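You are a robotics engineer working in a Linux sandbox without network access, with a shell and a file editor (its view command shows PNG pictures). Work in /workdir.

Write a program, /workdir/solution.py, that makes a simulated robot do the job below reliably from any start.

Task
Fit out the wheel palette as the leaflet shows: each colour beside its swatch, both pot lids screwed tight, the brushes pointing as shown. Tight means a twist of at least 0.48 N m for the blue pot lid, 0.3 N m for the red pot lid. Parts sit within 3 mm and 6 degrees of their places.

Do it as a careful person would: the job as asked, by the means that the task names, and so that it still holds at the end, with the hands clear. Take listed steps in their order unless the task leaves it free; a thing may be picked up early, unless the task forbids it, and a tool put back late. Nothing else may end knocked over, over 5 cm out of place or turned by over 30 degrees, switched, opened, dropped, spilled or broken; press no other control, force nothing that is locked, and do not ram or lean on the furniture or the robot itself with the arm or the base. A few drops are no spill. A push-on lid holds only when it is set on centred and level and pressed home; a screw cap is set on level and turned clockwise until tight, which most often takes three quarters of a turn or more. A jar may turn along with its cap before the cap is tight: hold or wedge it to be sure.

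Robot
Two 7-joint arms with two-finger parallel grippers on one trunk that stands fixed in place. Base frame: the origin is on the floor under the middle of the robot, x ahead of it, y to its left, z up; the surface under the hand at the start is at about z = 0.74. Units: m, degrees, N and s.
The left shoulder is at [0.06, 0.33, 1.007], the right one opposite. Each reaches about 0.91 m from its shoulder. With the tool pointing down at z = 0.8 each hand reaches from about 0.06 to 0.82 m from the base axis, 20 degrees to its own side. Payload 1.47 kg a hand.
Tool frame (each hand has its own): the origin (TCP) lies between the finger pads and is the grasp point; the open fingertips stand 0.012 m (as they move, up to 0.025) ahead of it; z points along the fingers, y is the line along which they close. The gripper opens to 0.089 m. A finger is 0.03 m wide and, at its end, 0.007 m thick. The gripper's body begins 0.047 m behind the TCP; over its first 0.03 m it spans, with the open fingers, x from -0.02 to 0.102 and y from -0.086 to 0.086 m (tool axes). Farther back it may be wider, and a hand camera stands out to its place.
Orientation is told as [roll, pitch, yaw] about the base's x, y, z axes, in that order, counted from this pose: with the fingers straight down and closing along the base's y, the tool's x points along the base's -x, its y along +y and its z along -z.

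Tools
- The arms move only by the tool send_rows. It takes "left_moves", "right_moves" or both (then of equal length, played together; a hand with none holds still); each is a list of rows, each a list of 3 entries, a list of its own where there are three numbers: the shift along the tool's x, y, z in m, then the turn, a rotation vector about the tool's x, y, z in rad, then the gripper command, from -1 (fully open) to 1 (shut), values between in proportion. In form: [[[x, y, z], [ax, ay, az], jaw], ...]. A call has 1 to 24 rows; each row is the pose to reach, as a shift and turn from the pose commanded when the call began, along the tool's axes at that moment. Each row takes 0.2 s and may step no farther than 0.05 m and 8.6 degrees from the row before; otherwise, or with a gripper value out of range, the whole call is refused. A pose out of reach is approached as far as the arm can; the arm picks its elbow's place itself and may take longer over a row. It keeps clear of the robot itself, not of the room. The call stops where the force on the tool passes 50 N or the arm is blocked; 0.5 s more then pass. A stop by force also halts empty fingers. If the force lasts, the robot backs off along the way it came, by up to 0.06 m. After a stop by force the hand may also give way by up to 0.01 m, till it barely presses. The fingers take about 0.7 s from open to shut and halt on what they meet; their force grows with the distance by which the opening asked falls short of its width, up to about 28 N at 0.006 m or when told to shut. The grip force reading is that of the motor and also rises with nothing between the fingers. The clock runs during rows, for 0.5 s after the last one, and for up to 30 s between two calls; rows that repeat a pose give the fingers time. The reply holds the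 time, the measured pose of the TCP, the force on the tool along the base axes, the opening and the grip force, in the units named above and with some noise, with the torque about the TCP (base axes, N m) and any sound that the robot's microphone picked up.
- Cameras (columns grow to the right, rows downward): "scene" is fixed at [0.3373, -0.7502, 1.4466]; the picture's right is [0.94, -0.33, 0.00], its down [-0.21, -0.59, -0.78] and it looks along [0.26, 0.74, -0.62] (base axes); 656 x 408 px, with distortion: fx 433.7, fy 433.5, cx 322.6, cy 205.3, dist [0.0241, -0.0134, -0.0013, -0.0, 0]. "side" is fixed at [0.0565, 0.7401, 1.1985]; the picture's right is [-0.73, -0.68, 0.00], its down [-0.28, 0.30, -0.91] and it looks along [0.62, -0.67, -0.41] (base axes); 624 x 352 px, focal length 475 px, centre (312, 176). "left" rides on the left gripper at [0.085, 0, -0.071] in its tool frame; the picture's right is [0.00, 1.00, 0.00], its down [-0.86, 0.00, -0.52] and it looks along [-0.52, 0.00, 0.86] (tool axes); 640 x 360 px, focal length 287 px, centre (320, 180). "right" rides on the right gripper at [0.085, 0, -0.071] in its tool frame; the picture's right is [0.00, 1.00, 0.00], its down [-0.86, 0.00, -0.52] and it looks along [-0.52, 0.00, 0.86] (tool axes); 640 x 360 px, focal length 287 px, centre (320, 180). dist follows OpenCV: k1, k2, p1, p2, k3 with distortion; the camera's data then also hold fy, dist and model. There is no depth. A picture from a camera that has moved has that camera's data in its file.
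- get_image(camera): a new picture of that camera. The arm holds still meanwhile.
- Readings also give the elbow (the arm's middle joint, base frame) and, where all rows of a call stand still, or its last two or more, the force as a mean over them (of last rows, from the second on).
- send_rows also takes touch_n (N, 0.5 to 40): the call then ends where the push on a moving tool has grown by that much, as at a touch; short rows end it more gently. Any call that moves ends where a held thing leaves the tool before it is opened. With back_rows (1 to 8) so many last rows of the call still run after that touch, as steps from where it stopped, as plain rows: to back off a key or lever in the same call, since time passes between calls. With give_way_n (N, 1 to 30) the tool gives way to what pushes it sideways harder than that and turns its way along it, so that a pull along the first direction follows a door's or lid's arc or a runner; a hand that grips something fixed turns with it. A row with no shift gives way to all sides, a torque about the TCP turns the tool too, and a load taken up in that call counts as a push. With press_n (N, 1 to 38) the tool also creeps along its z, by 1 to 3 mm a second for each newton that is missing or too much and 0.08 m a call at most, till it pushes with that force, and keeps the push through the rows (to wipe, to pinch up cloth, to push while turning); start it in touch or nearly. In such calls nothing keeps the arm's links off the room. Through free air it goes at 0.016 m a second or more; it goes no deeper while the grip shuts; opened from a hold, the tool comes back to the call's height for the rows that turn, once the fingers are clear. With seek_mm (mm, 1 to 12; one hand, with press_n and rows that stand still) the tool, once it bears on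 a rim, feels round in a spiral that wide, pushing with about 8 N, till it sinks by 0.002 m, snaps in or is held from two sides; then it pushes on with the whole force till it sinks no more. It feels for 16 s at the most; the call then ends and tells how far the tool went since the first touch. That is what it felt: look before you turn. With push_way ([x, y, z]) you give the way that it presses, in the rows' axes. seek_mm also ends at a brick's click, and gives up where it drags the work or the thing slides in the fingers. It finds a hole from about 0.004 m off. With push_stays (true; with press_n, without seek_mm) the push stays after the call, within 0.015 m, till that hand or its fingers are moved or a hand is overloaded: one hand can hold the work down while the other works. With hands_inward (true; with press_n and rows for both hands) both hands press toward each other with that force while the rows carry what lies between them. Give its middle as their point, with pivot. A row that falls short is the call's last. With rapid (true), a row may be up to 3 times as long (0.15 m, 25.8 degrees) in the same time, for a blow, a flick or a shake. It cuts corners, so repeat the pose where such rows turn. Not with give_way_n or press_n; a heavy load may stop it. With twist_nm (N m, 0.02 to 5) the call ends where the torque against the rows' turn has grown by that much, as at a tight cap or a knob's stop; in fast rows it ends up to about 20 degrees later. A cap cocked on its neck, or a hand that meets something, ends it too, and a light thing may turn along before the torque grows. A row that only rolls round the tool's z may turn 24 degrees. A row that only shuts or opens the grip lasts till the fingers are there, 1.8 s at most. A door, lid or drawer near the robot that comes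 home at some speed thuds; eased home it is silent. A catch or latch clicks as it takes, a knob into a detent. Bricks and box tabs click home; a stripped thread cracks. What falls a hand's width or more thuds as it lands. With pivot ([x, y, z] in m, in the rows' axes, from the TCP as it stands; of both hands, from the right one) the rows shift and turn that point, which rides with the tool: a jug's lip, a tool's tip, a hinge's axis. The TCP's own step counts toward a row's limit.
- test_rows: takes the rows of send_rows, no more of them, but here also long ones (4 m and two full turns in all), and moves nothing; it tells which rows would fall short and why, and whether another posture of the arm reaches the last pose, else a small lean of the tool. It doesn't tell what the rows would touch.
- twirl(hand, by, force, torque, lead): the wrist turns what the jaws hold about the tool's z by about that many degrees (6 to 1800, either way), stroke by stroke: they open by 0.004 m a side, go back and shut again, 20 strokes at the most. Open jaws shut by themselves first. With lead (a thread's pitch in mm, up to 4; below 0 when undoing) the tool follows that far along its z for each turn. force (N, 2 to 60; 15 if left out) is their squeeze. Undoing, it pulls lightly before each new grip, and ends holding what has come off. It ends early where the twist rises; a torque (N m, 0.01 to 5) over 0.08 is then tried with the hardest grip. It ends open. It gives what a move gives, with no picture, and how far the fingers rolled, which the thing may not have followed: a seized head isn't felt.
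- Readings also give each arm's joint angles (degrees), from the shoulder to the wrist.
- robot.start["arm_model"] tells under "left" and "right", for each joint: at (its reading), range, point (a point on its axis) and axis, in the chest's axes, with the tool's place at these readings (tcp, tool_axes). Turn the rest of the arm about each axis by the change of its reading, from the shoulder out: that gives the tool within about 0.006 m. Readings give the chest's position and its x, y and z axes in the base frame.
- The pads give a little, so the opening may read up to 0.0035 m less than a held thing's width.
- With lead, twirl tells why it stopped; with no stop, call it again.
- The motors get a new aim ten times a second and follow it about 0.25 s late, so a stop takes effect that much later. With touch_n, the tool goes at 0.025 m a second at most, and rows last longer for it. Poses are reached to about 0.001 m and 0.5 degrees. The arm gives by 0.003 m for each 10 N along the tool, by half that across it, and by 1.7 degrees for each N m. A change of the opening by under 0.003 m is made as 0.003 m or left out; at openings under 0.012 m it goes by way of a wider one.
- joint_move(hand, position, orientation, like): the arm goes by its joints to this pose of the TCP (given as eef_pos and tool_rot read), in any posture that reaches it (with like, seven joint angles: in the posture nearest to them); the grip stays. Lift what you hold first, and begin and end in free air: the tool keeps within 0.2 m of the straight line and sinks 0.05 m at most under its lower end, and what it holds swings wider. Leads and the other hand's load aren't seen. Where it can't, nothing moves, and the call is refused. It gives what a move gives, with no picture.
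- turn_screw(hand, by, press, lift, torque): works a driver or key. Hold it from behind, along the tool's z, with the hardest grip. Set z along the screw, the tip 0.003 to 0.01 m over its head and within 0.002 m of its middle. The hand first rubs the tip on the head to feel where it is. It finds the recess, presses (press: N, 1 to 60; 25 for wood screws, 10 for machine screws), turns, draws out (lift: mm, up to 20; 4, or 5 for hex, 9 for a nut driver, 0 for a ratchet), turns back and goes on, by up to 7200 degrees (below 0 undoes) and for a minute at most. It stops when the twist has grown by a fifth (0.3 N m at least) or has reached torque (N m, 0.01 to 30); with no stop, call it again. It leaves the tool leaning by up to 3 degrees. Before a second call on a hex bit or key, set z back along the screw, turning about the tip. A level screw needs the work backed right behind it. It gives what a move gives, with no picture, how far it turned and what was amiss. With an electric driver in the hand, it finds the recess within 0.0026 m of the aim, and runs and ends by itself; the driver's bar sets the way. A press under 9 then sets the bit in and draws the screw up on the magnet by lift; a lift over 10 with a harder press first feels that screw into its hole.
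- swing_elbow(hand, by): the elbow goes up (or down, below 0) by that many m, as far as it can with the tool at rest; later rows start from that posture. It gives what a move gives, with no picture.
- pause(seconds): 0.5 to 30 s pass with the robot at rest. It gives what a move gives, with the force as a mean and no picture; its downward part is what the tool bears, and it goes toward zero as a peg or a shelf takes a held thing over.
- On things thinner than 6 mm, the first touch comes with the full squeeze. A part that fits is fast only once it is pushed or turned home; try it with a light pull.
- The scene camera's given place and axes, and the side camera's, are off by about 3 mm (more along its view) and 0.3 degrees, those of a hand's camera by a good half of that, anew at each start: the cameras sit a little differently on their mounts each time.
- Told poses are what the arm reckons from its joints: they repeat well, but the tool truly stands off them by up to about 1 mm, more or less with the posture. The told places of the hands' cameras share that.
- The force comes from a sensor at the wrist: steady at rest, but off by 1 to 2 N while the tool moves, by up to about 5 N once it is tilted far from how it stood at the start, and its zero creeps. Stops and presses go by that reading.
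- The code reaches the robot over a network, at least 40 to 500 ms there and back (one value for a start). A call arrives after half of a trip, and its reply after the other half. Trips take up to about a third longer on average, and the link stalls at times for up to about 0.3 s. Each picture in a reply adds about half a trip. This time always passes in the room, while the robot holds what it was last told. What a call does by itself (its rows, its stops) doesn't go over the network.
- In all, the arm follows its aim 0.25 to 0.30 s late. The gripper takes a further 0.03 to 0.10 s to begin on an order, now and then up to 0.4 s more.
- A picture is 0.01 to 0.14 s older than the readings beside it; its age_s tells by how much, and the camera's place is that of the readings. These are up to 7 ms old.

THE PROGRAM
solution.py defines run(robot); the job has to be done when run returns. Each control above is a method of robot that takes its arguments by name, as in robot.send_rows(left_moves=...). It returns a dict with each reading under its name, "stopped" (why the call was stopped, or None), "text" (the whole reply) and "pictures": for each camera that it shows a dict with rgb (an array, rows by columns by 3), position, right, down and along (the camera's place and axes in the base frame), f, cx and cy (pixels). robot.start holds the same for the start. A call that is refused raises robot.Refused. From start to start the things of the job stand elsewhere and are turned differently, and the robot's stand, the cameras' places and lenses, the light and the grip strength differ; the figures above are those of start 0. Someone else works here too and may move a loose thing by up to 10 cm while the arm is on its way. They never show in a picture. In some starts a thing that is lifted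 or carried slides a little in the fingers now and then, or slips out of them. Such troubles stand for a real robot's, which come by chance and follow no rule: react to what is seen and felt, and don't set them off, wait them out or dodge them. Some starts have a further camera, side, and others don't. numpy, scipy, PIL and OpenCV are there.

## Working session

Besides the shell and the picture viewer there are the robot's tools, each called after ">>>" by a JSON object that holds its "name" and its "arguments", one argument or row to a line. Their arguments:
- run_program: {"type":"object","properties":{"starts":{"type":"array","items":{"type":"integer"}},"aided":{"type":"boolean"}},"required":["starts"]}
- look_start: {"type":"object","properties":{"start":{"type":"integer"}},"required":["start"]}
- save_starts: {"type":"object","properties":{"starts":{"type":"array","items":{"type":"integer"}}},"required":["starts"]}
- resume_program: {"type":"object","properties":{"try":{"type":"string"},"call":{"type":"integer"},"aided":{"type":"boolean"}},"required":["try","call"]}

Start 0 reads:
time_s: 0.0
left_eef_pos: [0.4044, 0.2247, 1.0876]
left_tool_rot: [0.0, 0.0, 0.0]
left_ft_force: [0.0, 0.0, 0.0]
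left_moment: [0.0, 0.0, 0.0]
left_width: 0.0888
left_finger_force: 0.1
left_joint angles: [36.4, -23.8, -15.2, 119.4, -6.1, 83.7, -156.9]
left_elbow: [0.01, 0.3841, 1.2959]
right_eef_pos: [0.4419, -0.1366, 1.0248]
right_tool_rot: [0.0, 0.0, 0.0]
right_ft_force: [0.0, 0.0, 0.0]
right_moment: [0.0, 0.0, 0.0]
right_width: 0.0888
right_finger_force: 0.1
right_joint angles: [54.5, -10.8, -25.4, 117.7, -4.8, 72.1, -149.1]
right_elbow: [0.0743, -0.35, 1.304]
chest position: [-0.0001, -0.0, 1.007]
chest axes: [[1.0, 0.0, 0.0], [0.0, 1.0, 0.0], [0.0, 0.0, 1.0]]
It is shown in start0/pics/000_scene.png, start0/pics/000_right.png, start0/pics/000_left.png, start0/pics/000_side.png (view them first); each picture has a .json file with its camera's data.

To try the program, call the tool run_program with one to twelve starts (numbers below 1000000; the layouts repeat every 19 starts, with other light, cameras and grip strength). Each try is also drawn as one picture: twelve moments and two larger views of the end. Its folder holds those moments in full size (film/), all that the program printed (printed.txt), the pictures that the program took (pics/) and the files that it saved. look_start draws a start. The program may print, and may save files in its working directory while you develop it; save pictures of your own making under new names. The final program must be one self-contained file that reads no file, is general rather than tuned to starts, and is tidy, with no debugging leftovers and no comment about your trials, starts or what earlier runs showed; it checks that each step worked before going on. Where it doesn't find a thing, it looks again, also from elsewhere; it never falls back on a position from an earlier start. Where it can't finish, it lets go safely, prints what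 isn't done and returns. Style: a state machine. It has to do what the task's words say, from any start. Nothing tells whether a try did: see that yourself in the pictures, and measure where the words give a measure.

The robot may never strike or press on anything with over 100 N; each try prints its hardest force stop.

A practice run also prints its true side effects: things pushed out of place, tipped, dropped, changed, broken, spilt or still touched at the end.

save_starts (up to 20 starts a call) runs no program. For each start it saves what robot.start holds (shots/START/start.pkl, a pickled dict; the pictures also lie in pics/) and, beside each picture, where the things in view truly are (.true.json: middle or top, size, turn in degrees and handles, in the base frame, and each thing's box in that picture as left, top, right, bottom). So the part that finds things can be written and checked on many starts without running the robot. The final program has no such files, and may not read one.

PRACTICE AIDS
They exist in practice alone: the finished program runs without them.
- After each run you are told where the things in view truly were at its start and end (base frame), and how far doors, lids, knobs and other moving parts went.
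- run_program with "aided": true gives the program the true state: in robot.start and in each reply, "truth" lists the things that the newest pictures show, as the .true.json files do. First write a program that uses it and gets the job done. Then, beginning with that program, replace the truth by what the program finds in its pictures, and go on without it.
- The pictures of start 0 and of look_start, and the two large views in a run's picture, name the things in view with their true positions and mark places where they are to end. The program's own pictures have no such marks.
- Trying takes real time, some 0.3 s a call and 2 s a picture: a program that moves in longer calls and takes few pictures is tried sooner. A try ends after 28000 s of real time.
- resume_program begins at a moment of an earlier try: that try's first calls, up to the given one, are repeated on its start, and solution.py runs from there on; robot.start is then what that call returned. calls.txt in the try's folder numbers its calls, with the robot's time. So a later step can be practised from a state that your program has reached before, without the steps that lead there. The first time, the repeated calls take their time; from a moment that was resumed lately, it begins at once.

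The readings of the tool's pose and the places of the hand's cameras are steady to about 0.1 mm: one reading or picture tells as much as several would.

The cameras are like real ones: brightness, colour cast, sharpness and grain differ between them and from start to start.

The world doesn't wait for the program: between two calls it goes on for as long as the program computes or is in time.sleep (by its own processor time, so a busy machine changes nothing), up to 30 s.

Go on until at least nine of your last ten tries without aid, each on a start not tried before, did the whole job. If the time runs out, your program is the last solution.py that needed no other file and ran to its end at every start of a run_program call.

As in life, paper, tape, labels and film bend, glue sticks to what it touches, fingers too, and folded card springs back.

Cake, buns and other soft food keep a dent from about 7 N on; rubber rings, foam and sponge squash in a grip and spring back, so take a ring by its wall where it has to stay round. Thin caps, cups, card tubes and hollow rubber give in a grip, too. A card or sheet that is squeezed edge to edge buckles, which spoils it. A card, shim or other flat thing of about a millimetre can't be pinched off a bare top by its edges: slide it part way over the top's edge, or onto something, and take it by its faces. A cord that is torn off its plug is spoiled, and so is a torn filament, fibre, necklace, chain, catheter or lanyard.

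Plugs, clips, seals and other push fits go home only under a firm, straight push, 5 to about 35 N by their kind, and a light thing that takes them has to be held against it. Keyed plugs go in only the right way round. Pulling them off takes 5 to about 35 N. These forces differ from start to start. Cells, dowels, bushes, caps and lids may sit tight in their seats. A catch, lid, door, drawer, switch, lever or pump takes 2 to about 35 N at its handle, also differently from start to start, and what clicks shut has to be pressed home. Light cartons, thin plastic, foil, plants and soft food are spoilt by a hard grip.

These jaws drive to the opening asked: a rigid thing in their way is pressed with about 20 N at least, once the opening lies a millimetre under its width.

```bash
cd /workdir; ls -laR . | head -60; nproc; free -g; python3 -V; python3 -c "import cv2, scipy, numpy; print(cv2.__version__, scipy.__version__, numpy.__version__)"
```

```text
.:
total 16
drwxr-xr-x  4 agent agent 4096 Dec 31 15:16 .
drwxr-xr-x 22 root  root  4096 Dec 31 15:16 ..
drwxr-xr-x  2 agent agent 4096 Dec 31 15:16 pics
drwxr-xr-x  3 agent agent 4096 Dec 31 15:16 start0

./pics:
total 8
drwxr-xr-x 2 agent agent 4096 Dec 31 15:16 .
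drwxr-xr-x 4 agent agent 4096 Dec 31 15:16 ..

./start0:
total 12
drwxr-xr-x 3 agent agent 4096 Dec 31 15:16 .
drwxr-xr-x 4 agent agent 4096 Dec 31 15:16 ..
drwxr-xr-x 2 agent agent 4096 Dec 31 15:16 pics

./start0/pics:
total 1384
drwxr-xr-x 2 agent agent   4096 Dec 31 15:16 .
drwxr-xr-x 3 agent agent   4096 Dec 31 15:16 ..
-rw-r--r-- 1 agent agent    196 Jan  1  1970 000_left.json
-rw-r--r-- 1 agent agent 309960 Jan  1  1970 000_left.png
-rw-r--r-- 1 agent agent    196 Jan  1  1970 000_right.json
-rw-r--r-- 1 agent agent 309142 Jan  1  1970 000_right.png
-rw-r--r-- 1 agent agent    276 Jan  1  1970 000_scene.json
-rw-r--r-- 1 agent agent 429611 Jan  1  1970 000_scene.png
-rw-r--r-- 1 agent agent    199 Jan  1  1970 000_side.json
-rw-r--r-- 1 agent agent 336361 Jan  1  1970 000_side.png
2
               total        used        free      shared  buff/cache   available
Mem:               3           0           3           0           0           3
Swap:              0           0           0
Python 3.13.15
4.12.0 1.16.1 2.3.5
```

View /workdir/start0/pics/000_scene.png

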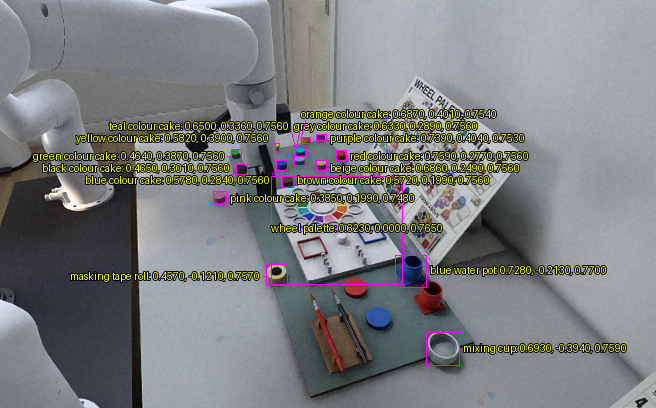

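View /workdir/start0/pics/000_right.png

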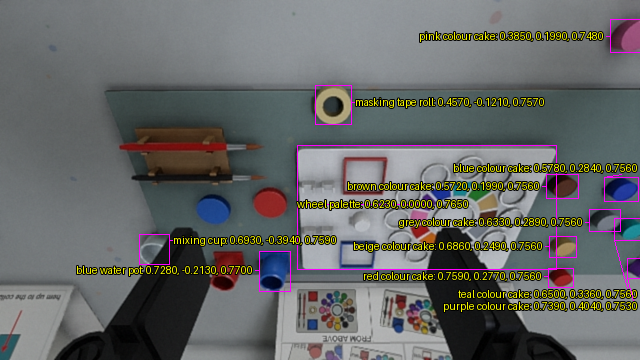

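View /workdir/start0/pics/000_left.png

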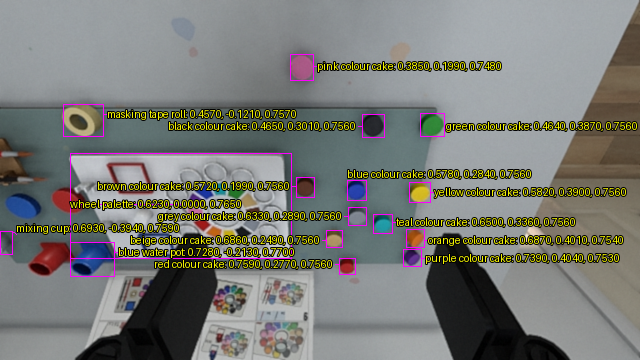

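View /workdir/start0/pics/000_side.png

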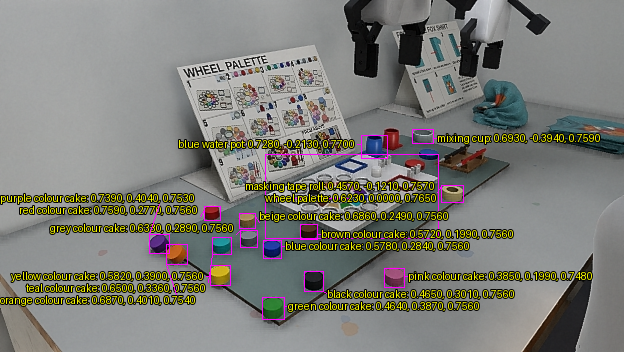

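>>> {"name": "save_starts", "arguments": {
  "starts": [0,1,2,3,4,5,6,7,8,9,10,11,12,13,14,15,16,17,18]
}}

```text
shots/0: start.pkl, pics/000_scene.true.json, pics/000_right.true.json, pics/000_left.true.json, pics/000_side.true.json
shots/1: start.pkl, pics/000_scene.true.json, pics/000_right.true.json, pics/000_left.true.json, pics/000_side.true.json
shots/2: start.pkl, pics/000_scene.true.json, pics/000_right.true.json, pics/000_left.true.json, pics/000_side.true.json
shots/3: start.pkl, pics/000_scene.true.json, pics/000_right.true.json, pics/000_left.true.json, pics/000_side.true.json
shots/4: start.pkl, pics/000_scene.true.json, pics/000_right.true.json, pics/000_left.true.json, pics/000_side.true.json
shots/5: start.pkl, pics/000_scene.true.json, pics/000_right.true.json, pics/000_left.true.json, pics/000_side.true.json
shots/6: start.pkl, pics/000_scene.true.json, pics/000_right.true.json, pics/000_left.true.json, pics/000_side.true.json
shots/7: start.pkl, pics/000_scene.true.json, pics/000_right.true.json, pics/000_left.true.json, pics/000_side.true.json
shots/8: start.pkl, pics/000_scene.true.json, pics/000_right.true.json, pics/000_left.true.json, pics/000_side.true.json
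shots/9: start.pkl, pics/000_scene.true.json, pics/000_right.true.json, pics/000_left.true.json, pics/000_side.true.json
shots/10: start.pkl, pics/000_scene.true.json, pics/000_right.true.json, pics/000_left.true.json, pics/000_side.true.json
shots/11: start.pkl, pics/000_scene.true.json, pics/000_right.true.json, pics/000_left.true.json, pics/000_side.true.json
shots/12: start.pkl, pics/000_scene.true.json, pics/000_right.true.json, pics/000_left.true.json, pics/000_side.true.json
shots/13: start.pkl, pics/000_scene.true.json, pics/000_right.true.json, pics/000_left.true.json, pics/000_side.true.json
shots/14: start.pkl, pics/000_scene.true.json, pics/000_right.true.json, pics/000_left.true.json, pics/000_side.true.json
shots/15: start.pkl, pics/000_scene.true.json, pics/000_right.true.json, pics/000_left.true.json, pics/000_side.true.json
shots/16: start.pkl, pics/000_scene.true.json, pics/000_right.true.json, pics/000_left.true.json, pics/000_side.true.json
shots/17: start.pkl, pics/000_scene.true.json, pics/000_right.true.json, pics/000_left.true.json, pics/000_side.true.json
shots/18: start.pkl, pics/000_scene.true.json, pics/000_right.true.json, pics/000_left.true.json, pics/000_side.true.json
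```

```bash
cd /workdir; cat start0/pics/*.json; ls shots shots/0 shots/0/*; pip list 2>/dev/null
```

```text
{"position": [0.3199, 0.2246, 1.1579], "right": [-0.0008, 1.0, -0.0007], "down": [0.8553, 0.001, 0.5181], "along": [0.5181, -0.0002, -0.8553], "f": 287.4, "cx": 320.0, "cy": 180.0, "age_s": 0.108}{"position": [0.3571, -0.1368, 1.0958], "right": [-0.0011, 1.0, -0.0011], "down": [0.8557, 0.0014, 0.5175], "along": [0.5175, -0.0003, -0.8557], "f": 287.4, "cx": 320.0, "cy": 180.0, "age_s": 0.1}{"position": [0.3373, -0.7502, 1.4466], "right": [0.9423, -0.3348, 0.0], "down": [-0.2092, -0.5888, -0.7808], "along": [0.2614, 0.7357, -0.6248], "f": 433.7, "cx": 322.6, "cy": 205.3, "fy": 433.5, "dist": [0.0241, -0.0134, -0.0013, -0.0, 0], "model": "radial", "age_s": 0.108}{"position": [0.0565, 0.7401, 1.1985], "right": [-0.7309, -0.6825, 0.0], "down": [-0.2767, 0.2963, -0.9141], "along": [0.6239, -0.6681, -0.4054], "f": 475.3, "cx": 312.0, "cy": 176.0, "age_s": 0.088}shots/0/start.pkl

shots:
0
1
10
11
12
13
14
15
16
17
18
2
3
4
5
6
7
8
9

shots/0:
pics
start.pkl

shots/0/pics:
000_left.json
000_left.png
000_left.true.json
000_right.json
000_right.png
000_right.true.json
000_scene.json
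000_scene.png
000_scene.true.json
000_side.json
000_side.png
000_side.true.json
```

View /workdir/shots/0/pics/000_scene.png

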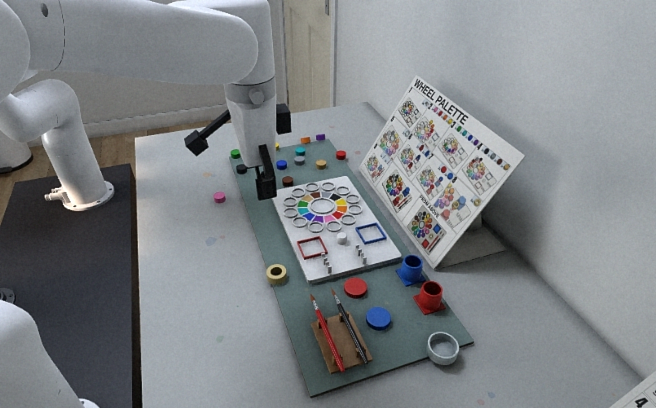

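View /workdir/shots/0/pics/000_right.png

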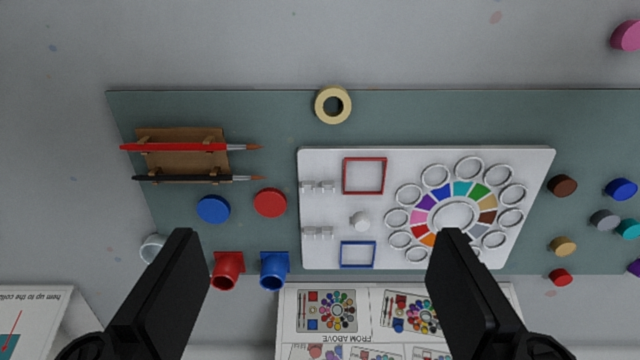

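```bash
cd /workdir; mkdir -p v; cat > mont.py <<'E'
import sys,cv2,numpy as np
def montage(files,out,cols=2,scale=1,labels=None):
    ims=[cv2.imread(f) if isinstance(f,str) else f for f in files]
    ims=[cv2.resize(i,None,fx=scale,fy=scale,interpolation=cv2.INTER_CUBIC) for i in ims]
    h=max(i.shape[0] for i in ims);w=max(i.shape[1] for i in ims)
    rows=(len(ims)+cols-1)//cols
    M=np.zeros((rows*h,cols*w,3),np.uint8)
    for k,i in enumerate(ims):
        i=i.copy()
        cv2.putText(i,str(labels[k] if labels else k),(5,18),0,0.6,(0,255,255),2)
        M[k//cols*h:k//cols*h+i.shape[0],k%cols*w:k%cols*w+i.shape[1]]=i
    cv2.imwrite(out,M)
E
python3 -c "
from mont import *
montage([f'shots/{i}/pics/000_scene.png' for i in range(1,10)],'v/a.png',3,labels=list(range(1,10)))
montage([f'shots/{i}/pics/000_scene.png' for i in range(10,19)],'v/b.png',3,labels=list(range(10,19)))
"
```

```text
(no output)
```

View /workdir/v/a.png

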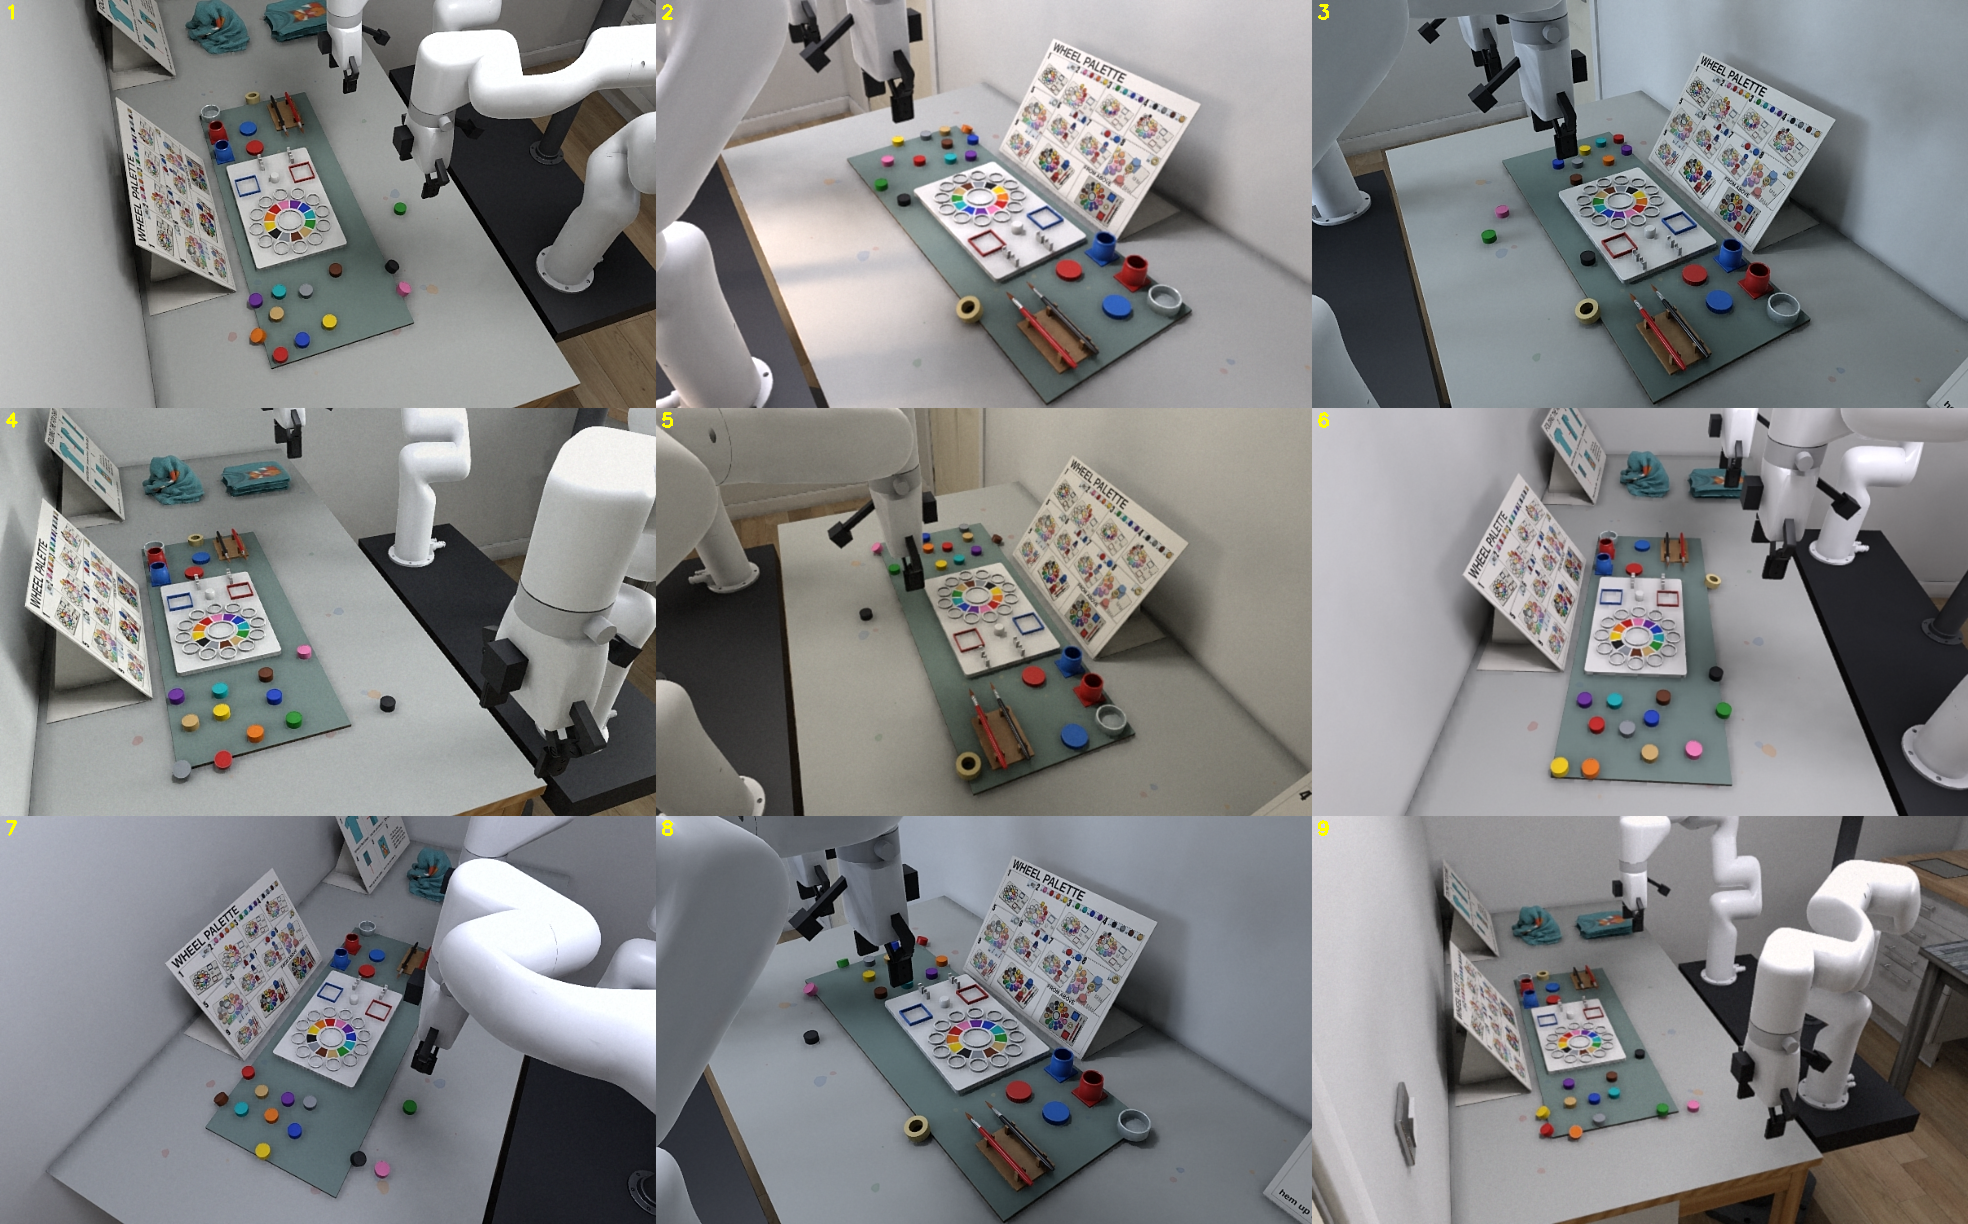

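View /workdir/v/b.png

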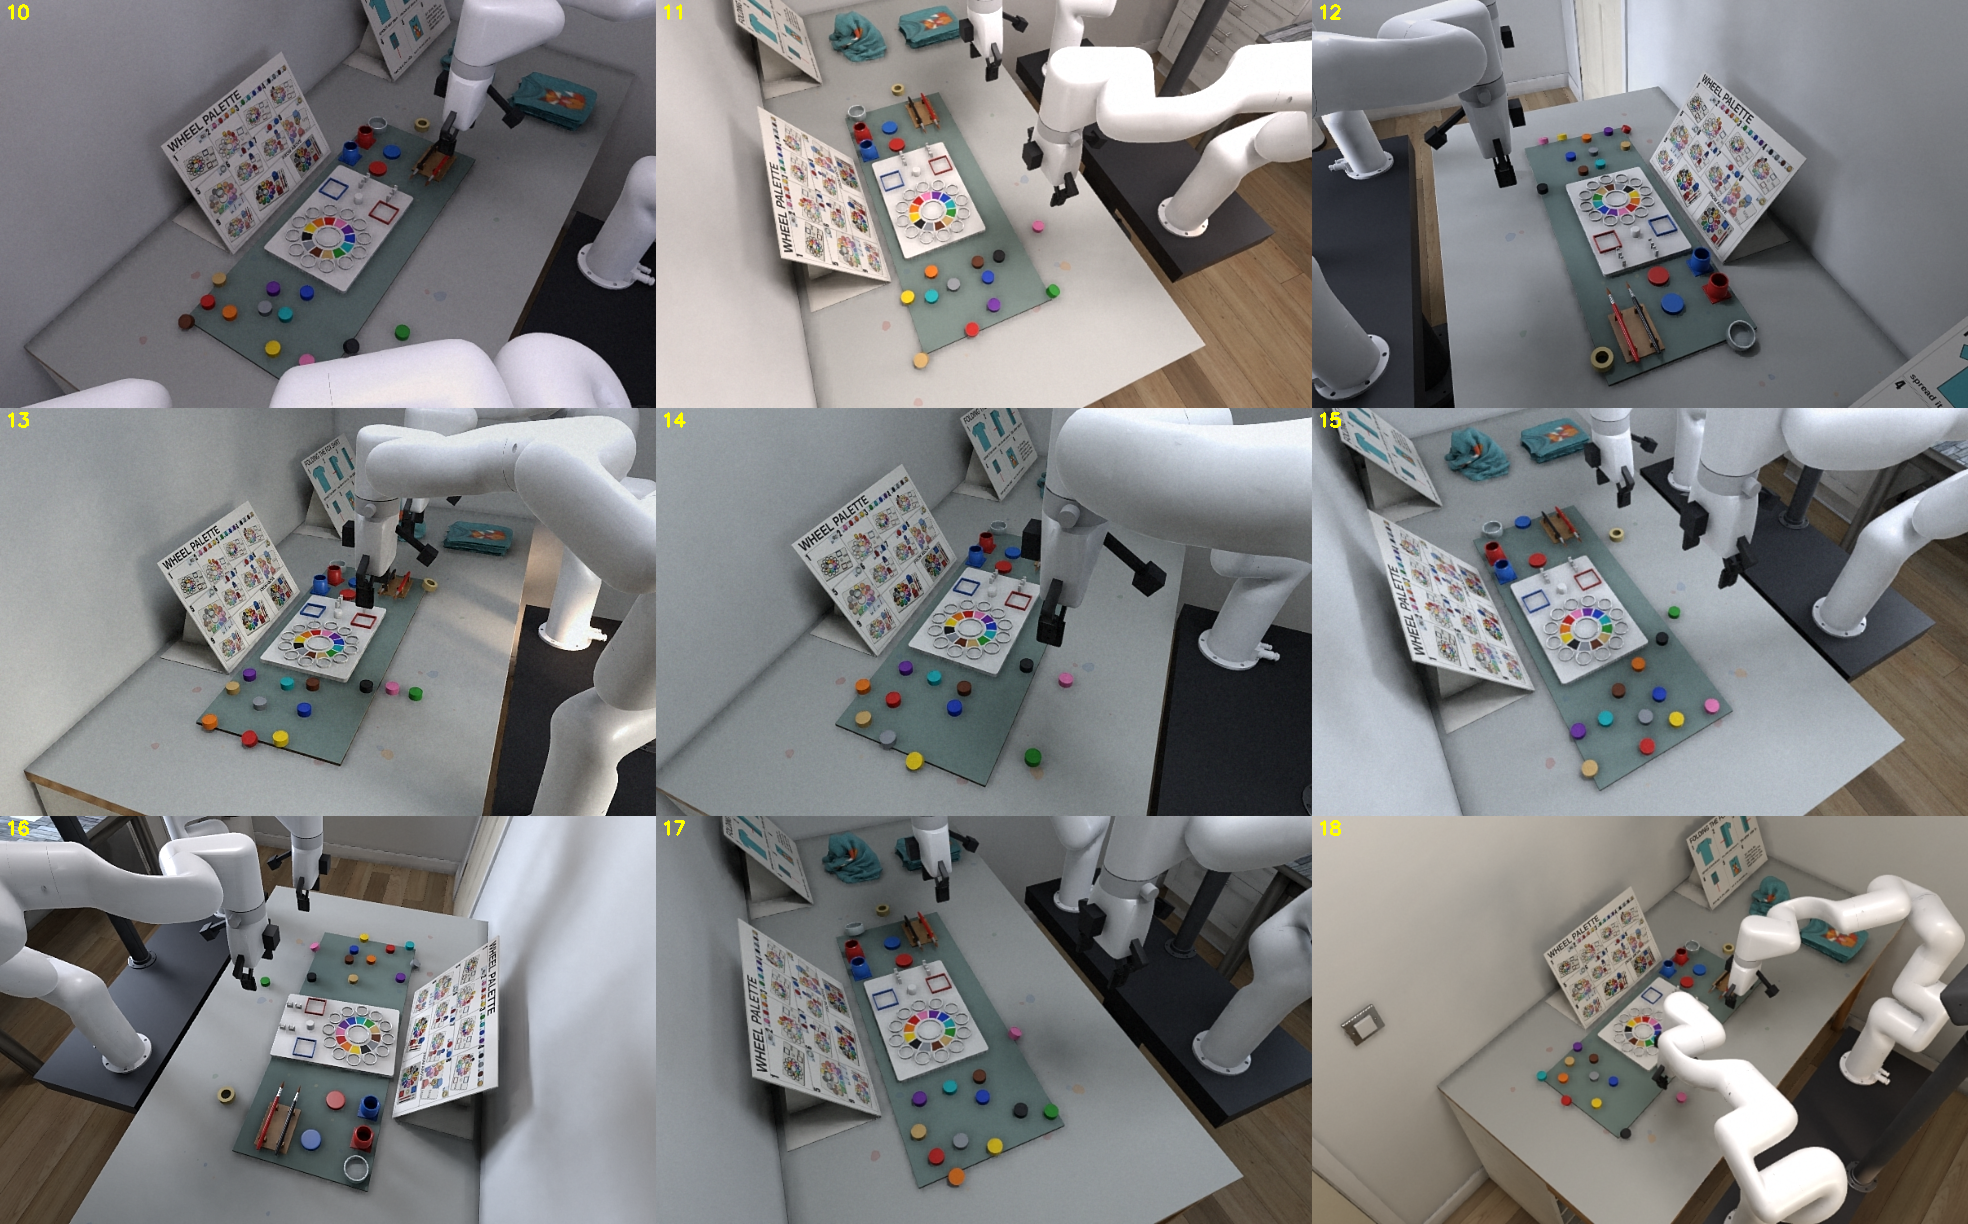

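```bash
cd /workdir; cat > truth.py <<'E'
import json,glob
def truth(s):
    d={}
    for f in glob.glob(f'shots/{s}/pics/*.true.json'):
        for t in json.load(open(f))['things']:
            d[t['name']]=t
    return d
if __name__=='__main__':
    import pickle
    for s in range(19):
        d=truth(s)
        st=pickle.load(open(f'shots/{s}/start.pkl','rb'))
        print('==',s,st['left_eef_pos'],st['left_tool_rot'],st['right_eef_pos'],st['right_tool_rot'],st['chest position'],list(st['pictures']),[ (p['f'],p['rgb'].shape) for p in st['pictures'].values()])
        for n,t in d.items():
            if 'cake' in n and t['tilt']==0: continue
            print('   ',n,t['centre'],t['size'],t['yaw'],t['tilt'],t['foot_top_z'],[k for k in t if k not in('name','centre','size','yaw','tilt','foot_top_z','box')])
E
python3 truth.py
```

```text
== 0 [0.4044, 0.2247, 1.0876] [0.0, 0.0, 0.0] [0.4419, -0.1366, 1.0248] [0.0, 0.0, 0.0] [-0.0001, -0.0, 1.007] ['scene', 'right', 'left', 'side'] [(433.7, (408, 656, 3)), (287.4, (360, 640, 3)), (287.4, (360, 640, 3)), (475.3, (352, 624, 3))]
    wheel palette [0.623, 0.0, 0.765] [0.33, 0.218, 0.034] -90.0 0 [0.748, 0.782] []
    orange colour cake [0.687, 0.401, 0.754] [0.03, 0.03, 0.016] 148.0 28 [0.737, 0.771] []
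    purple colour cake [0.739, 0.404, 0.753] [0.03, 0.03, 0.016] 170.0 24 [0.738, 0.767] []
    mixing cup [0.693, -0.394, 0.759] [0.054, 0.054, 0.022] 113.0 0 [0.748, 0.77] []
    masking tape roll [0.457, -0.121, 0.757] [0.042, 0.04, 0.018] -173.0 0 [0.748, 0.766] []
    blue water pot [0.728, -0.213, 0.77] [0.048, 0.048, 0.045] -90.0 0 [0.748, 0.793] []
== 1 [0.4155, 0.2038, 1.0743] [0.0, 0.1, 0.1] [0.4254, -0.1818, 1.0069] [0.0, 0.0, 0.1] [-0.0001, 0.0, 1.007] ['scene', 'right', 'left', 'side'] [(550.0, (408, 656, 3)), (287.4, (360, 640, 3)), (287.4, (360, 640, 3)), (425.7, (352, 624, 3))]
    wheel palette [0.623, -0.05, 0.765] [0.33, 0.218, 0.034] -90.0 0 [0.748, 0.782] []
    pink colour cake [0.435, 0.266, 0.753] [0.03, 0.03, 0.016] -123.0 24 [0.737, 0.769] []
    black colour cake [0.436, 0.204, 0.754] [0.03, 0.03, 0.016] -144.0 29 [0.737, 0.771] []
    orange colour cake [0.77, 0.271, 0.753] [0.03, 0.03, 0.016] 9.0 27 [0.739, 0.768] []
    mixing cup [0.73, -0.427, 0.759] [0.054, 0.054, 0.022] -109.0 0 [0.748, 0.77] []
    masking tape roll [0.599, -0.461, 0.753] [0.042, 0.04, 0.018] 8.0 13 [0.74, 0.767] []
    blue water pot [0.728, -0.263, 0.77] [0.048, 0.048, 0.045] -90.0 0 [0.748, 0.793] []
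== 2 [0.3788, 0.1013, 1.0756] [-0.1, 0.0, 0.0] [0.3982, -0.2348, 1.088] [0.1, -0.1, 0.1] [0.0, 0.0001, 1.0068] ['scene', 'right', 'left', 'side'] [(491.1, (408, 656, 3)), (287.4, (360, 640, 3)), (287.4, (360, 640, 3)), (483.6, (352, 624, 3))]
    wheel palette [0.62, -0.197, 0.765] [0.33, 0.218, 0.034] -90.0 0 [0.748, 0.782] []
    orange colour cake [0.765, 0.154, 0.753] [0.03, 0.03, 0.016] -14.0 27 [0.738, 0.769] []
    mixing cup [0.727, -0.557, 0.759] [0.054, 0.054, 0.022] 90.0 0 [0.748, 0.77] []
    masking tape roll [0.437, -0.392, 0.756] [0.042, 0.04, 0.018] -125.0 22 [0.737, 0.775] []
    blue water pot [0.726, -0.41, 0.77] [0.048, 0.048, 0.045] -90.0 0 [0.748, 0.793] []
== 3 [0.425, 0.1821, 1.0585] [0.0, 0.1, 0.0] [0.437, -0.1522, 1.0593] [0.0, -0.1, 0.0] [0.0001, 0.0001, 1.0069] ['scene', 'right', 'left', 'side'] [(470.4, (408, 656, 3)), (287.4, (360, 640, 3)), (287.4, (360, 640, 3)), (466.9, (352, 624, 3))]
    wheel palette [0.623, -0.05, 0.765] [0.33, 0.218, 0.034] -90.0 0 [0.748, 0.782] []
    beige colour cake [0.642, 0.353, 0.753] [0.03, 0.03, 0.016] -102.0 25 [0.738, 0.768] []
    mixing cup [0.728, -0.41, 0.759] [0.054, 0.054, 0.022] 90.0 0 [0.748, 0.77] []
    masking tape roll [0.428, -0.243, 0.754] [0.042, 0.04, 0.018] -2.0 14 [0.74, 0.767] []
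    blue water pot [0.728, -0.263, 0.77] [0.048, 0.048, 0.045] -90.0 0 [0.748, 0.793] []
== 4 [0.4018, 0.5384, 1.0899] [0.0, 0.0, 0.0] [0.4052, -0.3154, 1.0975] [0.0, 0.0, 0.0] [0.0001, 0.0001, 1.007] ['scene', 'right', 'left', 'side'] [(550.0, (408, 656, 3)), (287.4, (360, 640, 3)), (287.4, (360, 640, 3)), (483.6, (352, 624, 3))]
    wheel palette [0.623, -0.2, 0.765] [0.33, 0.218, 0.034] -90.0 0 [0.748, 0.782] []
    red colour cake [0.685, 0.204, 0.753] [0.03, 0.03, 0.016] 136.0 24 [0.737, 0.769] []
    grey colour cake [0.755, 0.201, 0.754] [0.03, 0.03, 0.016] 130.0 30 [0.736, 0.771] []
    mixing cup [0.728, -0.56, 0.759] [0.054, 0.054, 0.022] 90.0 0 [0.748, 0.77] []
    masking tape roll [0.613, -0.578, 0.757] [0.042, 0.04, 0.018] 133.0 0 [0.748, 0.766] []
    blue water pot [0.728, -0.413, 0.77] [0.048, 0.048, 0.045] -90.0 0 [0.748, 0.793] []
== 5 [0.4382, 0.1486, 1.0512] [0.0, 0.0, 0.1] [0.4345, -0.1605, 1.0205] [0.0, 0.0, 0.0] [0.0002, 0.0001, 1.0069] ['scene', 'right', 'left', 'side'] [(436.9, (408, 656, 3)), (287.4, (360, 640, 3)), (287.4, (360, 640, 3)), (479.9, (352, 624, 3))]
    wheel palette [0.623, -0.05, 0.765] [0.33, 0.218, 0.034] -90.0 0 [0.748, 0.782] []
    pink colour cake [0.437, 0.312, 0.754] [0.03, 0.03, 0.016] -92.0 30 [0.739, 0.769] []
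    brown colour cake [0.77, 0.233, 0.753] [0.03, 0.03, 0.016] 140.0 27 [0.737, 0.77] []
    mixing cup [0.728, -0.41, 0.759] [0.054, 0.054, 0.022] 90.0 0 [0.748, 0.77] []
    masking tape roll [0.451, -0.4, 0.757] [0.042, 0.04, 0.018] 178.0 0 [0.748, 0.766] []
    blue water pot [0.728, -0.263, 0.77] [0.048, 0.048, 0.045] -90.0 0 [0.748, 0.793] []
== 6 [0.4198, 0.1945, 1.0888] [0.0, 0.0, 0.1] [0.4311, -0.1679, 1.0568] [0.0, 0.0, -0.1] [-0.0002, 0.0001, 1.007] ['scene', 'right', 'left', 'side'] [(422.9, (408, 656, 3)), (287.4, (360, 640, 3)), (287.4, (360, 640, 3)), (483.6, (352, 624, 3))]
    wheel palette [0.626, 0.008, 0.765] [0.33, 0.218, 0.034] -90.0 0 [0.748, 0.782] []
    mixing cup [0.729, -0.352, 0.759] [0.054, 0.054, 0.022] 90.0 0 [0.748, 0.77] []
    masking tape roll [0.43, -0.161, 0.754] [0.042, 0.04, 0.018] -30.0 14 [0.738, 0.769] []
    blue water pot [0.73, -0.205, 0.77] [0.048, 0.048, 0.045] -90.0 0 [0.748, 0.793] []
== 7 [0.3752, 0.1116, 1.0794] [0.0, 0.0, 0.1] [0.416, -0.2028, 1.0557] [-0.1, -0.1, 0.1] [0.0, 0.0001, 1.0068] ['scene', 'right', 'left', 'side'] [(405.5, (408, 656, 3)), (287.4, (360, 640, 3)), (287.4, (360, 640, 3)), (483.6, (352, 624, 3))]
    wheel palette [0.623, -0.1, 0.765] [0.33, 0.218, 0.034] -90.0 0 [0.748, 0.782] []
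    black colour cake [0.435, 0.208, 0.753] [0.03, 0.03, 0.016] 149.0 25 [0.737, 0.769] []
    brown colour cake [0.769, 0.225, 0.754] [0.03, 0.03, 0.016] 81.0 30 [0.738, 0.769] []
    mixing cup [0.72, -0.49, 0.759] [0.054, 0.054, 0.022] 36.0 0 [0.748, 0.77] []
    masking tape roll [0.437, -0.281, 0.755] [0.042, 0.04, 0.018] -47.0 20 [0.737, 0.774] []
    blue water pot [0.728, -0.313, 0.77] [0.048, 0.048, 0.045] -90.0 0 [0.748, 0.793] []
== 8 [0.4764, 0.2262, 0.9912] [0.0, 0.0, 0.1] [0.4226, -0.1886, 1.0747] [0.0, 0.0, 0.0] [-0.0, 0.0, 1.0071] ['scene', 'right', 'left', 'side'] [(506.8, (408, 656, 3)), (287.4, (360, 640, 3)), (287.4, (360, 640, 3)), (483.6, (352, 624, 3))]
    wheel palette [0.648, -0.041, 0.765] [0.33, 0.218, 0.034] 86.0 0 [0.748, 0.782] []
    green colour cake [0.549, 0.353, 0.753] [0.03, 0.03, 0.016] 88.0 25 [0.739, 0.767] []
    pink colour cake [0.437, 0.285, 0.754] [0.03, 0.03, 0.016] -158.0 30 [0.737, 0.77] []
    blue colour cake [0.696, 0.356, 0.752] [0.03, 0.03, 0.016] 158.0 21 [0.738, 0.767] []
    red colour cake [0.772, 0.334, 0.753] [0.03, 0.03, 0.016] 99.0 23 [0.739, 0.767] []
    mixing cup [0.729, -0.441, 0.759] [0.054, 0.054, 0.022] -97.0 0 [0.748, 0.77] []
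    masking tape roll [0.426, -0.225, 0.753] [0.042, 0.04, 0.018] 164.0 13 [0.739, 0.768] []
    blue water pot [0.728, -0.263, 0.77] [0.048, 0.048, 0.045] -90.0 0 [0.748, 0.793] []
== 9 [0.4602, 0.6561, 1.0771] [0.0, 0.0, 0.0] [0.4289, -0.1731, 1.0636] [0.0, -0.1, 0.1] [0.0002, -0.0001, 1.007] ['scene', 'right', 'left', 'side'] [(550.0, (408, 656, 3)), (287.4, (360, 640, 3)), (287.4, (360, 640, 3)), (483.6, (352, 624, 3))]
    wheel palette [0.625, -0.105, 0.765] [0.33, 0.218, 0.034] -90.0 0 [0.748, 0.782] []
    yellow colour cake [0.772, 0.208, 0.753] [0.03, 0.03, 0.016] 122.0 27 [0.737, 0.77] []
    red colour cake [0.773, 0.271, 0.753] [0.03, 0.03, 0.016] 8.0 26 [0.739, 0.768] []
    orange colour cake [0.709, 0.298, 0.753] [0.03, 0.03, 0.016] 71.0 25 [0.738, 0.768] []
    mixing cup [0.73, -0.465, 0.759] [0.054, 0.054, 0.022] 90.0 0 [0.748, 0.77] []
    masking tape roll [0.664, -0.483, 0.757] [0.042, 0.04, 0.018] 80.0 0 [0.748, 0.766] []
    blue water pot [0.73, -0.318, 0.77] [0.048, 0.048, 0.045] -90.0 0 [0.748, 0.793] []
== 10 [0.4618, 0.6537, 1.0679] [0.0, 0.0, 0.0] [0.4236, -0.1864, 1.0656] [0.3, 0.1, 0.0] [0.0001, -0.0, 1.007] ['scene', 'right', 'left', 'side'] [(550.0, (408, 656, 3)), (287.4, (360, 640, 3)), (287.4, (360, 640, 3)), (483.6, (352, 624, 3))]
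    wheel palette [0.623, -0.1, 0.765] [0.33, 0.218, 0.034] -90.0 0 [0.748, 0.782] []
    black colour cake [0.436, 0.163, 0.754] [0.03, 0.03, 0.016] 99.0 28 [0.738, 0.769] []
    brown colour cake [0.752, 0.302, 0.754] [0.03, 0.03, 0.016] -7.0 28 [0.739, 0.768] []
    mixing cup [0.728, -0.46, 0.759] [0.054, 0.054, 0.022] 90.0 0 [0.748, 0.77] []
    masking tape roll [0.627, -0.542, 0.749] [0.042, 0.04, 0.018] -77.0 0 [0.74, 0.758] []
    blue water pot [0.728, -0.313, 0.77] [0.048, 0.048, 0.045] -90.0 0 [0.748, 0.793] []
== 11 [0.4735, 0.247, 1.0188] [0.0, 0.0, 0.0] [0.4435, -0.1319, 1.0238] [0.0, 0.0, 0.0] [0.0, 0.0, 1.007] ['scene', 'right', 'left', 'side'] [(386.4, (408, 656, 3)), (287.4, (360, 640, 3)), (287.4, (360, 640, 3)), (436.1, (352, 624, 3))]
    wheel palette [0.673, 0.0, 0.765] [0.33, 0.218, 0.034] -90.0 0 [0.748, 0.782] []
    green colour cake [0.485, 0.38, 0.753] [0.03, 0.03, 0.016] -31.0 24 [0.737, 0.769] []
    beige colour cake [0.821, 0.404, 0.752] [0.03, 0.03, 0.016] 49.0 20 [0.74, 0.765] []
    mixing cup [0.771, -0.387, 0.759] [0.054, 0.054, 0.022] 122.0 0 [0.748, 0.77] []
    masking tape roll [0.617, -0.455, 0.749] [0.042, 0.04, 0.018] 125.0 0 [0.74, 0.758] []
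    blue water pot [0.778, -0.213, 0.77] [0.048, 0.048, 0.045] -90.0 0 [0.748, 0.793] []
== 12 [0.4524, 0.0971, 1.0442] [0.0, 0.0, 0.0] [0.4151, -0.2046, 1.0322] [0.0, 0.0, 0.0] [0.0, 0.0, 1.0071] ['scene', 'right', 'left', 'side'] [(424.0, (408, 656, 3)), (287.4, (360, 640, 3)), (287.4, (360, 640, 3)), (438.4, (352, 624, 3))]
    wheel palette [0.673, -0.15, 0.765] [0.33, 0.218, 0.034] -90.0 0 [0.748, 0.782] []
    pink colour cake [0.557, 0.255, 0.753] [0.03, 0.03, 0.016] 153.0 22 [0.738, 0.768] []
    yellow colour cake [0.616, 0.253, 0.753] [0.03, 0.03, 0.016] 31.0 25 [0.737, 0.769] []
    red colour cake [0.82, 0.22, 0.753] [0.03, 0.03, 0.016] 36.0 27 [0.737, 0.77] []
    mixing cup [0.766, -0.552, 0.758] [0.054, 0.054, 0.022] -136.0 15 [0.737, 0.778] []
    masking tape roll [0.497, -0.498, 0.757] [0.042, 0.04, 0.018] 165.0 0 [0.748, 0.766] []
    blue water pot [0.778, -0.363, 0.77] [0.048, 0.048, 0.045] -90.0 0 [0.748, 0.793] []
== 13 [0.4378, 0.1502, 1.0538] [0.0, 0.0, 0.0] [0.4624, -0.2593, 1.015] [0.0, 0.0, 0.0] [0.0, 0.0002, 1.007] ['scene', 'right', 'left', 'side'] [(550.0, (408, 656, 3)), (287.4, (360, 640, 3)), (287.4, (360, 640, 3)), (436.9, (352, 624, 3))]
    wheel palette [0.623, -0.1, 0.765] [0.33, 0.218, 0.034] -90.0 0 [0.748, 0.782] []
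    red colour cake [0.631, 0.304, 0.753] [0.03, 0.03, 0.016] 125.0 24 [0.737, 0.769] []
    mixing cup [0.728, -0.46, 0.759] [0.054, 0.054, 0.022] 90.0 0 [0.748, 0.77] []
    masking tape roll [0.436, -0.454, 0.755] [0.042, 0.04, 0.018] -101.0 18 [0.739, 0.771] []
    blue water pot [0.728, -0.313, 0.77] [0.048, 0.048, 0.045] -90.0 0 [0.748, 0.793] []
== 14 [0.3786, 0.0982, 1.097] [0.0, 0.0, 0.0] [0.2954, -0.6542, 1.0155] [0.0, 0.0, 0.1] [-0.0001, 0.0, 1.007] ['scene', 'right', 'left', 'side'] [(434.7, (408, 656, 3)), (287.4, (360, 640, 3)), (287.4, (360, 640, 3)), (388.4, (352, 624, 3))]
    wheel palette [0.623, -0.2, 0.765] [0.33, 0.218, 0.034] -90.0 0 [0.748, 0.782] []
    yellow colour cake [0.576, 0.205, 0.753] [0.03, 0.03, 0.016] -60.0 22 [0.738, 0.768] []
    mixing cup [0.73, -0.594, 0.759] [0.054, 0.054, 0.022] 110.0 0 [0.748, 0.77] []
    masking tape roll [0.58, -0.641, 0.749] [0.042, 0.04, 0.018] 179.0 0 [0.74, 0.758] []
    blue water pot [0.728, -0.413, 0.77] [0.048, 0.048, 0.045] -90.0 0 [0.748, 0.793] []
== 15 [0.4734, 0.2627, 1.0975] [0.0, 0.0, 0.0] [0.4511, -0.1038, 0.9895] [0.0, -0.1, 0.0] [0.0002, 0.0002, 1.0071] ['scene', 'right', 'left', 'side'] [(410.2, (408, 656, 3)), (287.4, (360, 640, 3)), (287.4, (360, 640, 3)), (483.6, (352, 624, 3))]
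    wheel palette [0.623, 0.0, 0.765] [0.33, 0.218, 0.034] -90.0 0 [0.748, 0.782] []
    mixing cup [0.7, -0.393, 0.759] [0.054, 0.054, 0.022] 100.0 0 [0.748, 0.77] []
    masking tape roll [0.395, -0.205, 0.749] [0.042, 0.04, 0.018] -165.0 0 [0.74, 0.758] []
    blue water pot [0.728, -0.213, 0.77] [0.048, 0.048, 0.045] -90.0 0 [0.748, 0.793] []
== 16 [0.4403, 0.1432, 0.9953] [0.0, 0.0, 0.0] [0.4247, -0.1842, 1.0283] [0.0, 0.1, -0.2] [-0.0, 0.0001, 1.0067] ['scene', 'right', 'left', 'side'] [(365.3, (408, 656, 3)), (287.4, (360, 640, 3)), (287.4, (360, 640, 3)), (470.8, (352, 624, 3))]
    wheel palette [0.596, -0.115, 0.765] [0.33, 0.218, 0.034] -175.0 0 [0.748, 0.782] []
    pink colour cake [0.434, 0.205, 0.753] [0.03, 0.03, 0.016] 149.0 23 [0.737, 0.768] []
    grey colour cake [0.77, 0.218, 0.753] [0.03, 0.03, 0.016] 141.0 26 [0.737, 0.77] []
    mixing cup [0.728, -0.46, 0.759] [0.054, 0.054, 0.022] 90.0 0 [0.748, 0.77] []
    masking tape roll [0.375, -0.373, 0.749] [0.042, 0.04, 0.018] -1.0 0 [0.74, 0.758] []
    blue water pot [0.728, -0.313, 0.77] [0.048, 0.048, 0.045] -90.0 0 [0.748, 0.793] []
== 17 [0.4086, 0.2182, 1.066] [0.0, 0.0, 0.1] [0.5551, -0.2247, 0.9883] [0.0, 0.0, 0.0] [-0.0, -0.0001, 1.007] ['scene', 'right', 'left', 'side'] [(407.9, (408, 656, 3)), (287.4, (360, 640, 3)), (287.4, (360, 640, 3)), (456.3, (352, 624, 3))]
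    wheel palette [0.673, -0.05, 0.765] [0.33, 0.218, 0.034] -90.0 0 [0.748, 0.782] []
    pink colour cake [0.485, 0.093, 0.753] [0.03, 0.03, 0.016] 121.0 25 [0.737, 0.769] []
    orange colour cake [0.74, 0.355, 0.753] [0.03, 0.03, 0.016] 9.0 23 [0.739, 0.767] []
    mixing cup [0.753, -0.447, 0.759] [0.054, 0.054, 0.022] -169.0 20 [0.738, 0.78] []
    masking tape roll [0.65, -0.516, 0.749] [0.042, 0.04, 0.018] -152.0 0 [0.74, 0.758] []
    blue water pot [0.778, -0.263, 0.77] [0.048, 0.048, 0.045] -90.0 0 [0.748, 0.793] []
== 18 [0.4112, 0.2131, 1.0341] [0.0, 0.1, 0.0] [0.439, -0.1485, 0.9899] [0.2, 0.0, -0.1] [0.0001, 0.0001, 1.0068] ['scene', 'right', 'left', 'side'] [(550.0, (408, 656, 3)), (287.4, (360, 640, 3)), (287.4, (360, 640, 3)), (480.1, (352, 624, 3))]
    wheel palette [0.673, -0.05, 0.765] [0.33, 0.218, 0.034] -90.0 0 [0.748, 0.782] []
    black colour cake [0.484, 0.323, 0.753] [0.03, 0.03, 0.016] -3.0 23 [0.739, 0.766] []
    red colour cake [0.692, 0.354, 0.753] [0.03, 0.03, 0.016] -110.0 23 [0.738, 0.768] []
    mixing cup [0.778, -0.41, 0.759] [0.054, 0.054, 0.022] 90.0 0 [0.748, 0.77] []
    masking tape roll [0.674, -0.498, 0.749] [0.042, 0.04, 0.018] 159.0 0 [0.74, 0.758] []
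    blue water pot [0.778, -0.263, 0.77] [0.048, 0.048, 0.045] -90.0 0 [0.748, 0.793] []
```

```bash
cd /workdir; cat > lib0.py <<'E'
import numpy as np, cv2, pickle
from scipy.spatial.transform import Rotation as Rot
R0=np.diag([-1.,1.,-1.])
def rpy(r,p,y): return Rot.from_euler('xyz',[r,p,y],degrees=True).as_matrix()@R0
class Bot:
    def __init__(s,robot):
        s.r=robot; s.last=robot.start; s.jaw={'left':-1.,'right':-1.}; s.n=0
    def pose(s,h):
        return np.array(s.last[h+'_eef_pos']), rpy(*s.last[h+'_tool_rot'])
    def go(s,h,p,R=None,jaw=None,step=0.045,astep=8.0,**kw):
        p=np.array(p,float)
        for it in range(6):
            p0,Rc=s.pose(h)
            if R is None: R=Rc
            if jaw is not None: s.jaw[h]=jaw
            d=Rc.T@(p-p0); w=Rot.from_matrix(Rc.T@R).as_rotvec()
            n=int(max(1,np.ceil(np.linalg.norm(d)/step),np.ceil(np.degrees(np.linalg.norm(w))/astep)))
            rows=[[list(d*k/n),list(w*k/n),s.jaw[h]] for k in range(1,min(n,24)+1)]
            s.last=s.r.send_rows(**{h+'_moves':rows},**kw)
            if n<=24 or s.last['stopped']: break
        print('go',h,np.round(p,4),'->',s.last[h+'_eef_pos'],s.last[h+'_tool_rot'],s.last['stopped'],s.last[h+'_ft_force'],s.last[h+'_width'],s.last[h+'_joint angles'],s.last['time_s'])
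        return s.last
    def pic(s,c):
        r=s.r.get_image(camera=c)
        return r
E
cat lib0.py > solution.py; cat >> solution.py <<'E'
def run(robot):
    b=Bot(robot)
    print([k for k in dir(robot) if not k.startswith('_')])
    print(robot.start.get('truth'))
    b.go('left',[0.35,0.45,1.05],rpy(0,0,0))
    r=b.go('right',[0.62,-0.02,1.0],rpy(0,-30,0))
    print(r.keys(), r['text'], list(r['pictures']))
    r=b.pic('right'); print(r.keys(), r['text'])
    b.go('right',[0.74,-0.1,0.95],rpy(0,-30,0)); b.pic('right')
    b.go('right',[0.74,0.06,0.95],rpy(0,-30,0)); b.pic('right')
    b.go('right',[0.72,0.06,0.88],rpy(0,-30,0)); b.pic('right')
    b.go('right',[0.72,-0.1,0.88],rpy(0,-30,0)); b.pic('right')
    b.go('right',[0.6,-0.0,0.88],rpy(0,0,0)); b.pic('right')
    b.go('right',[0.6,-0.11,0.83],rpy(0,0,0)); b.pic('right')
    b.go('right',[0.6,0.07,0.83],rpy(0,0,0)); b.pic('right')
    b.go('right',[0.68,-0.25,0.85],rpy(0,0,0)); b.pic('right')
    b.go('right',[0.5,-0.29,0.83],rpy(0,0,0)); b.pic('right')
E
```

```text
(no output)
```

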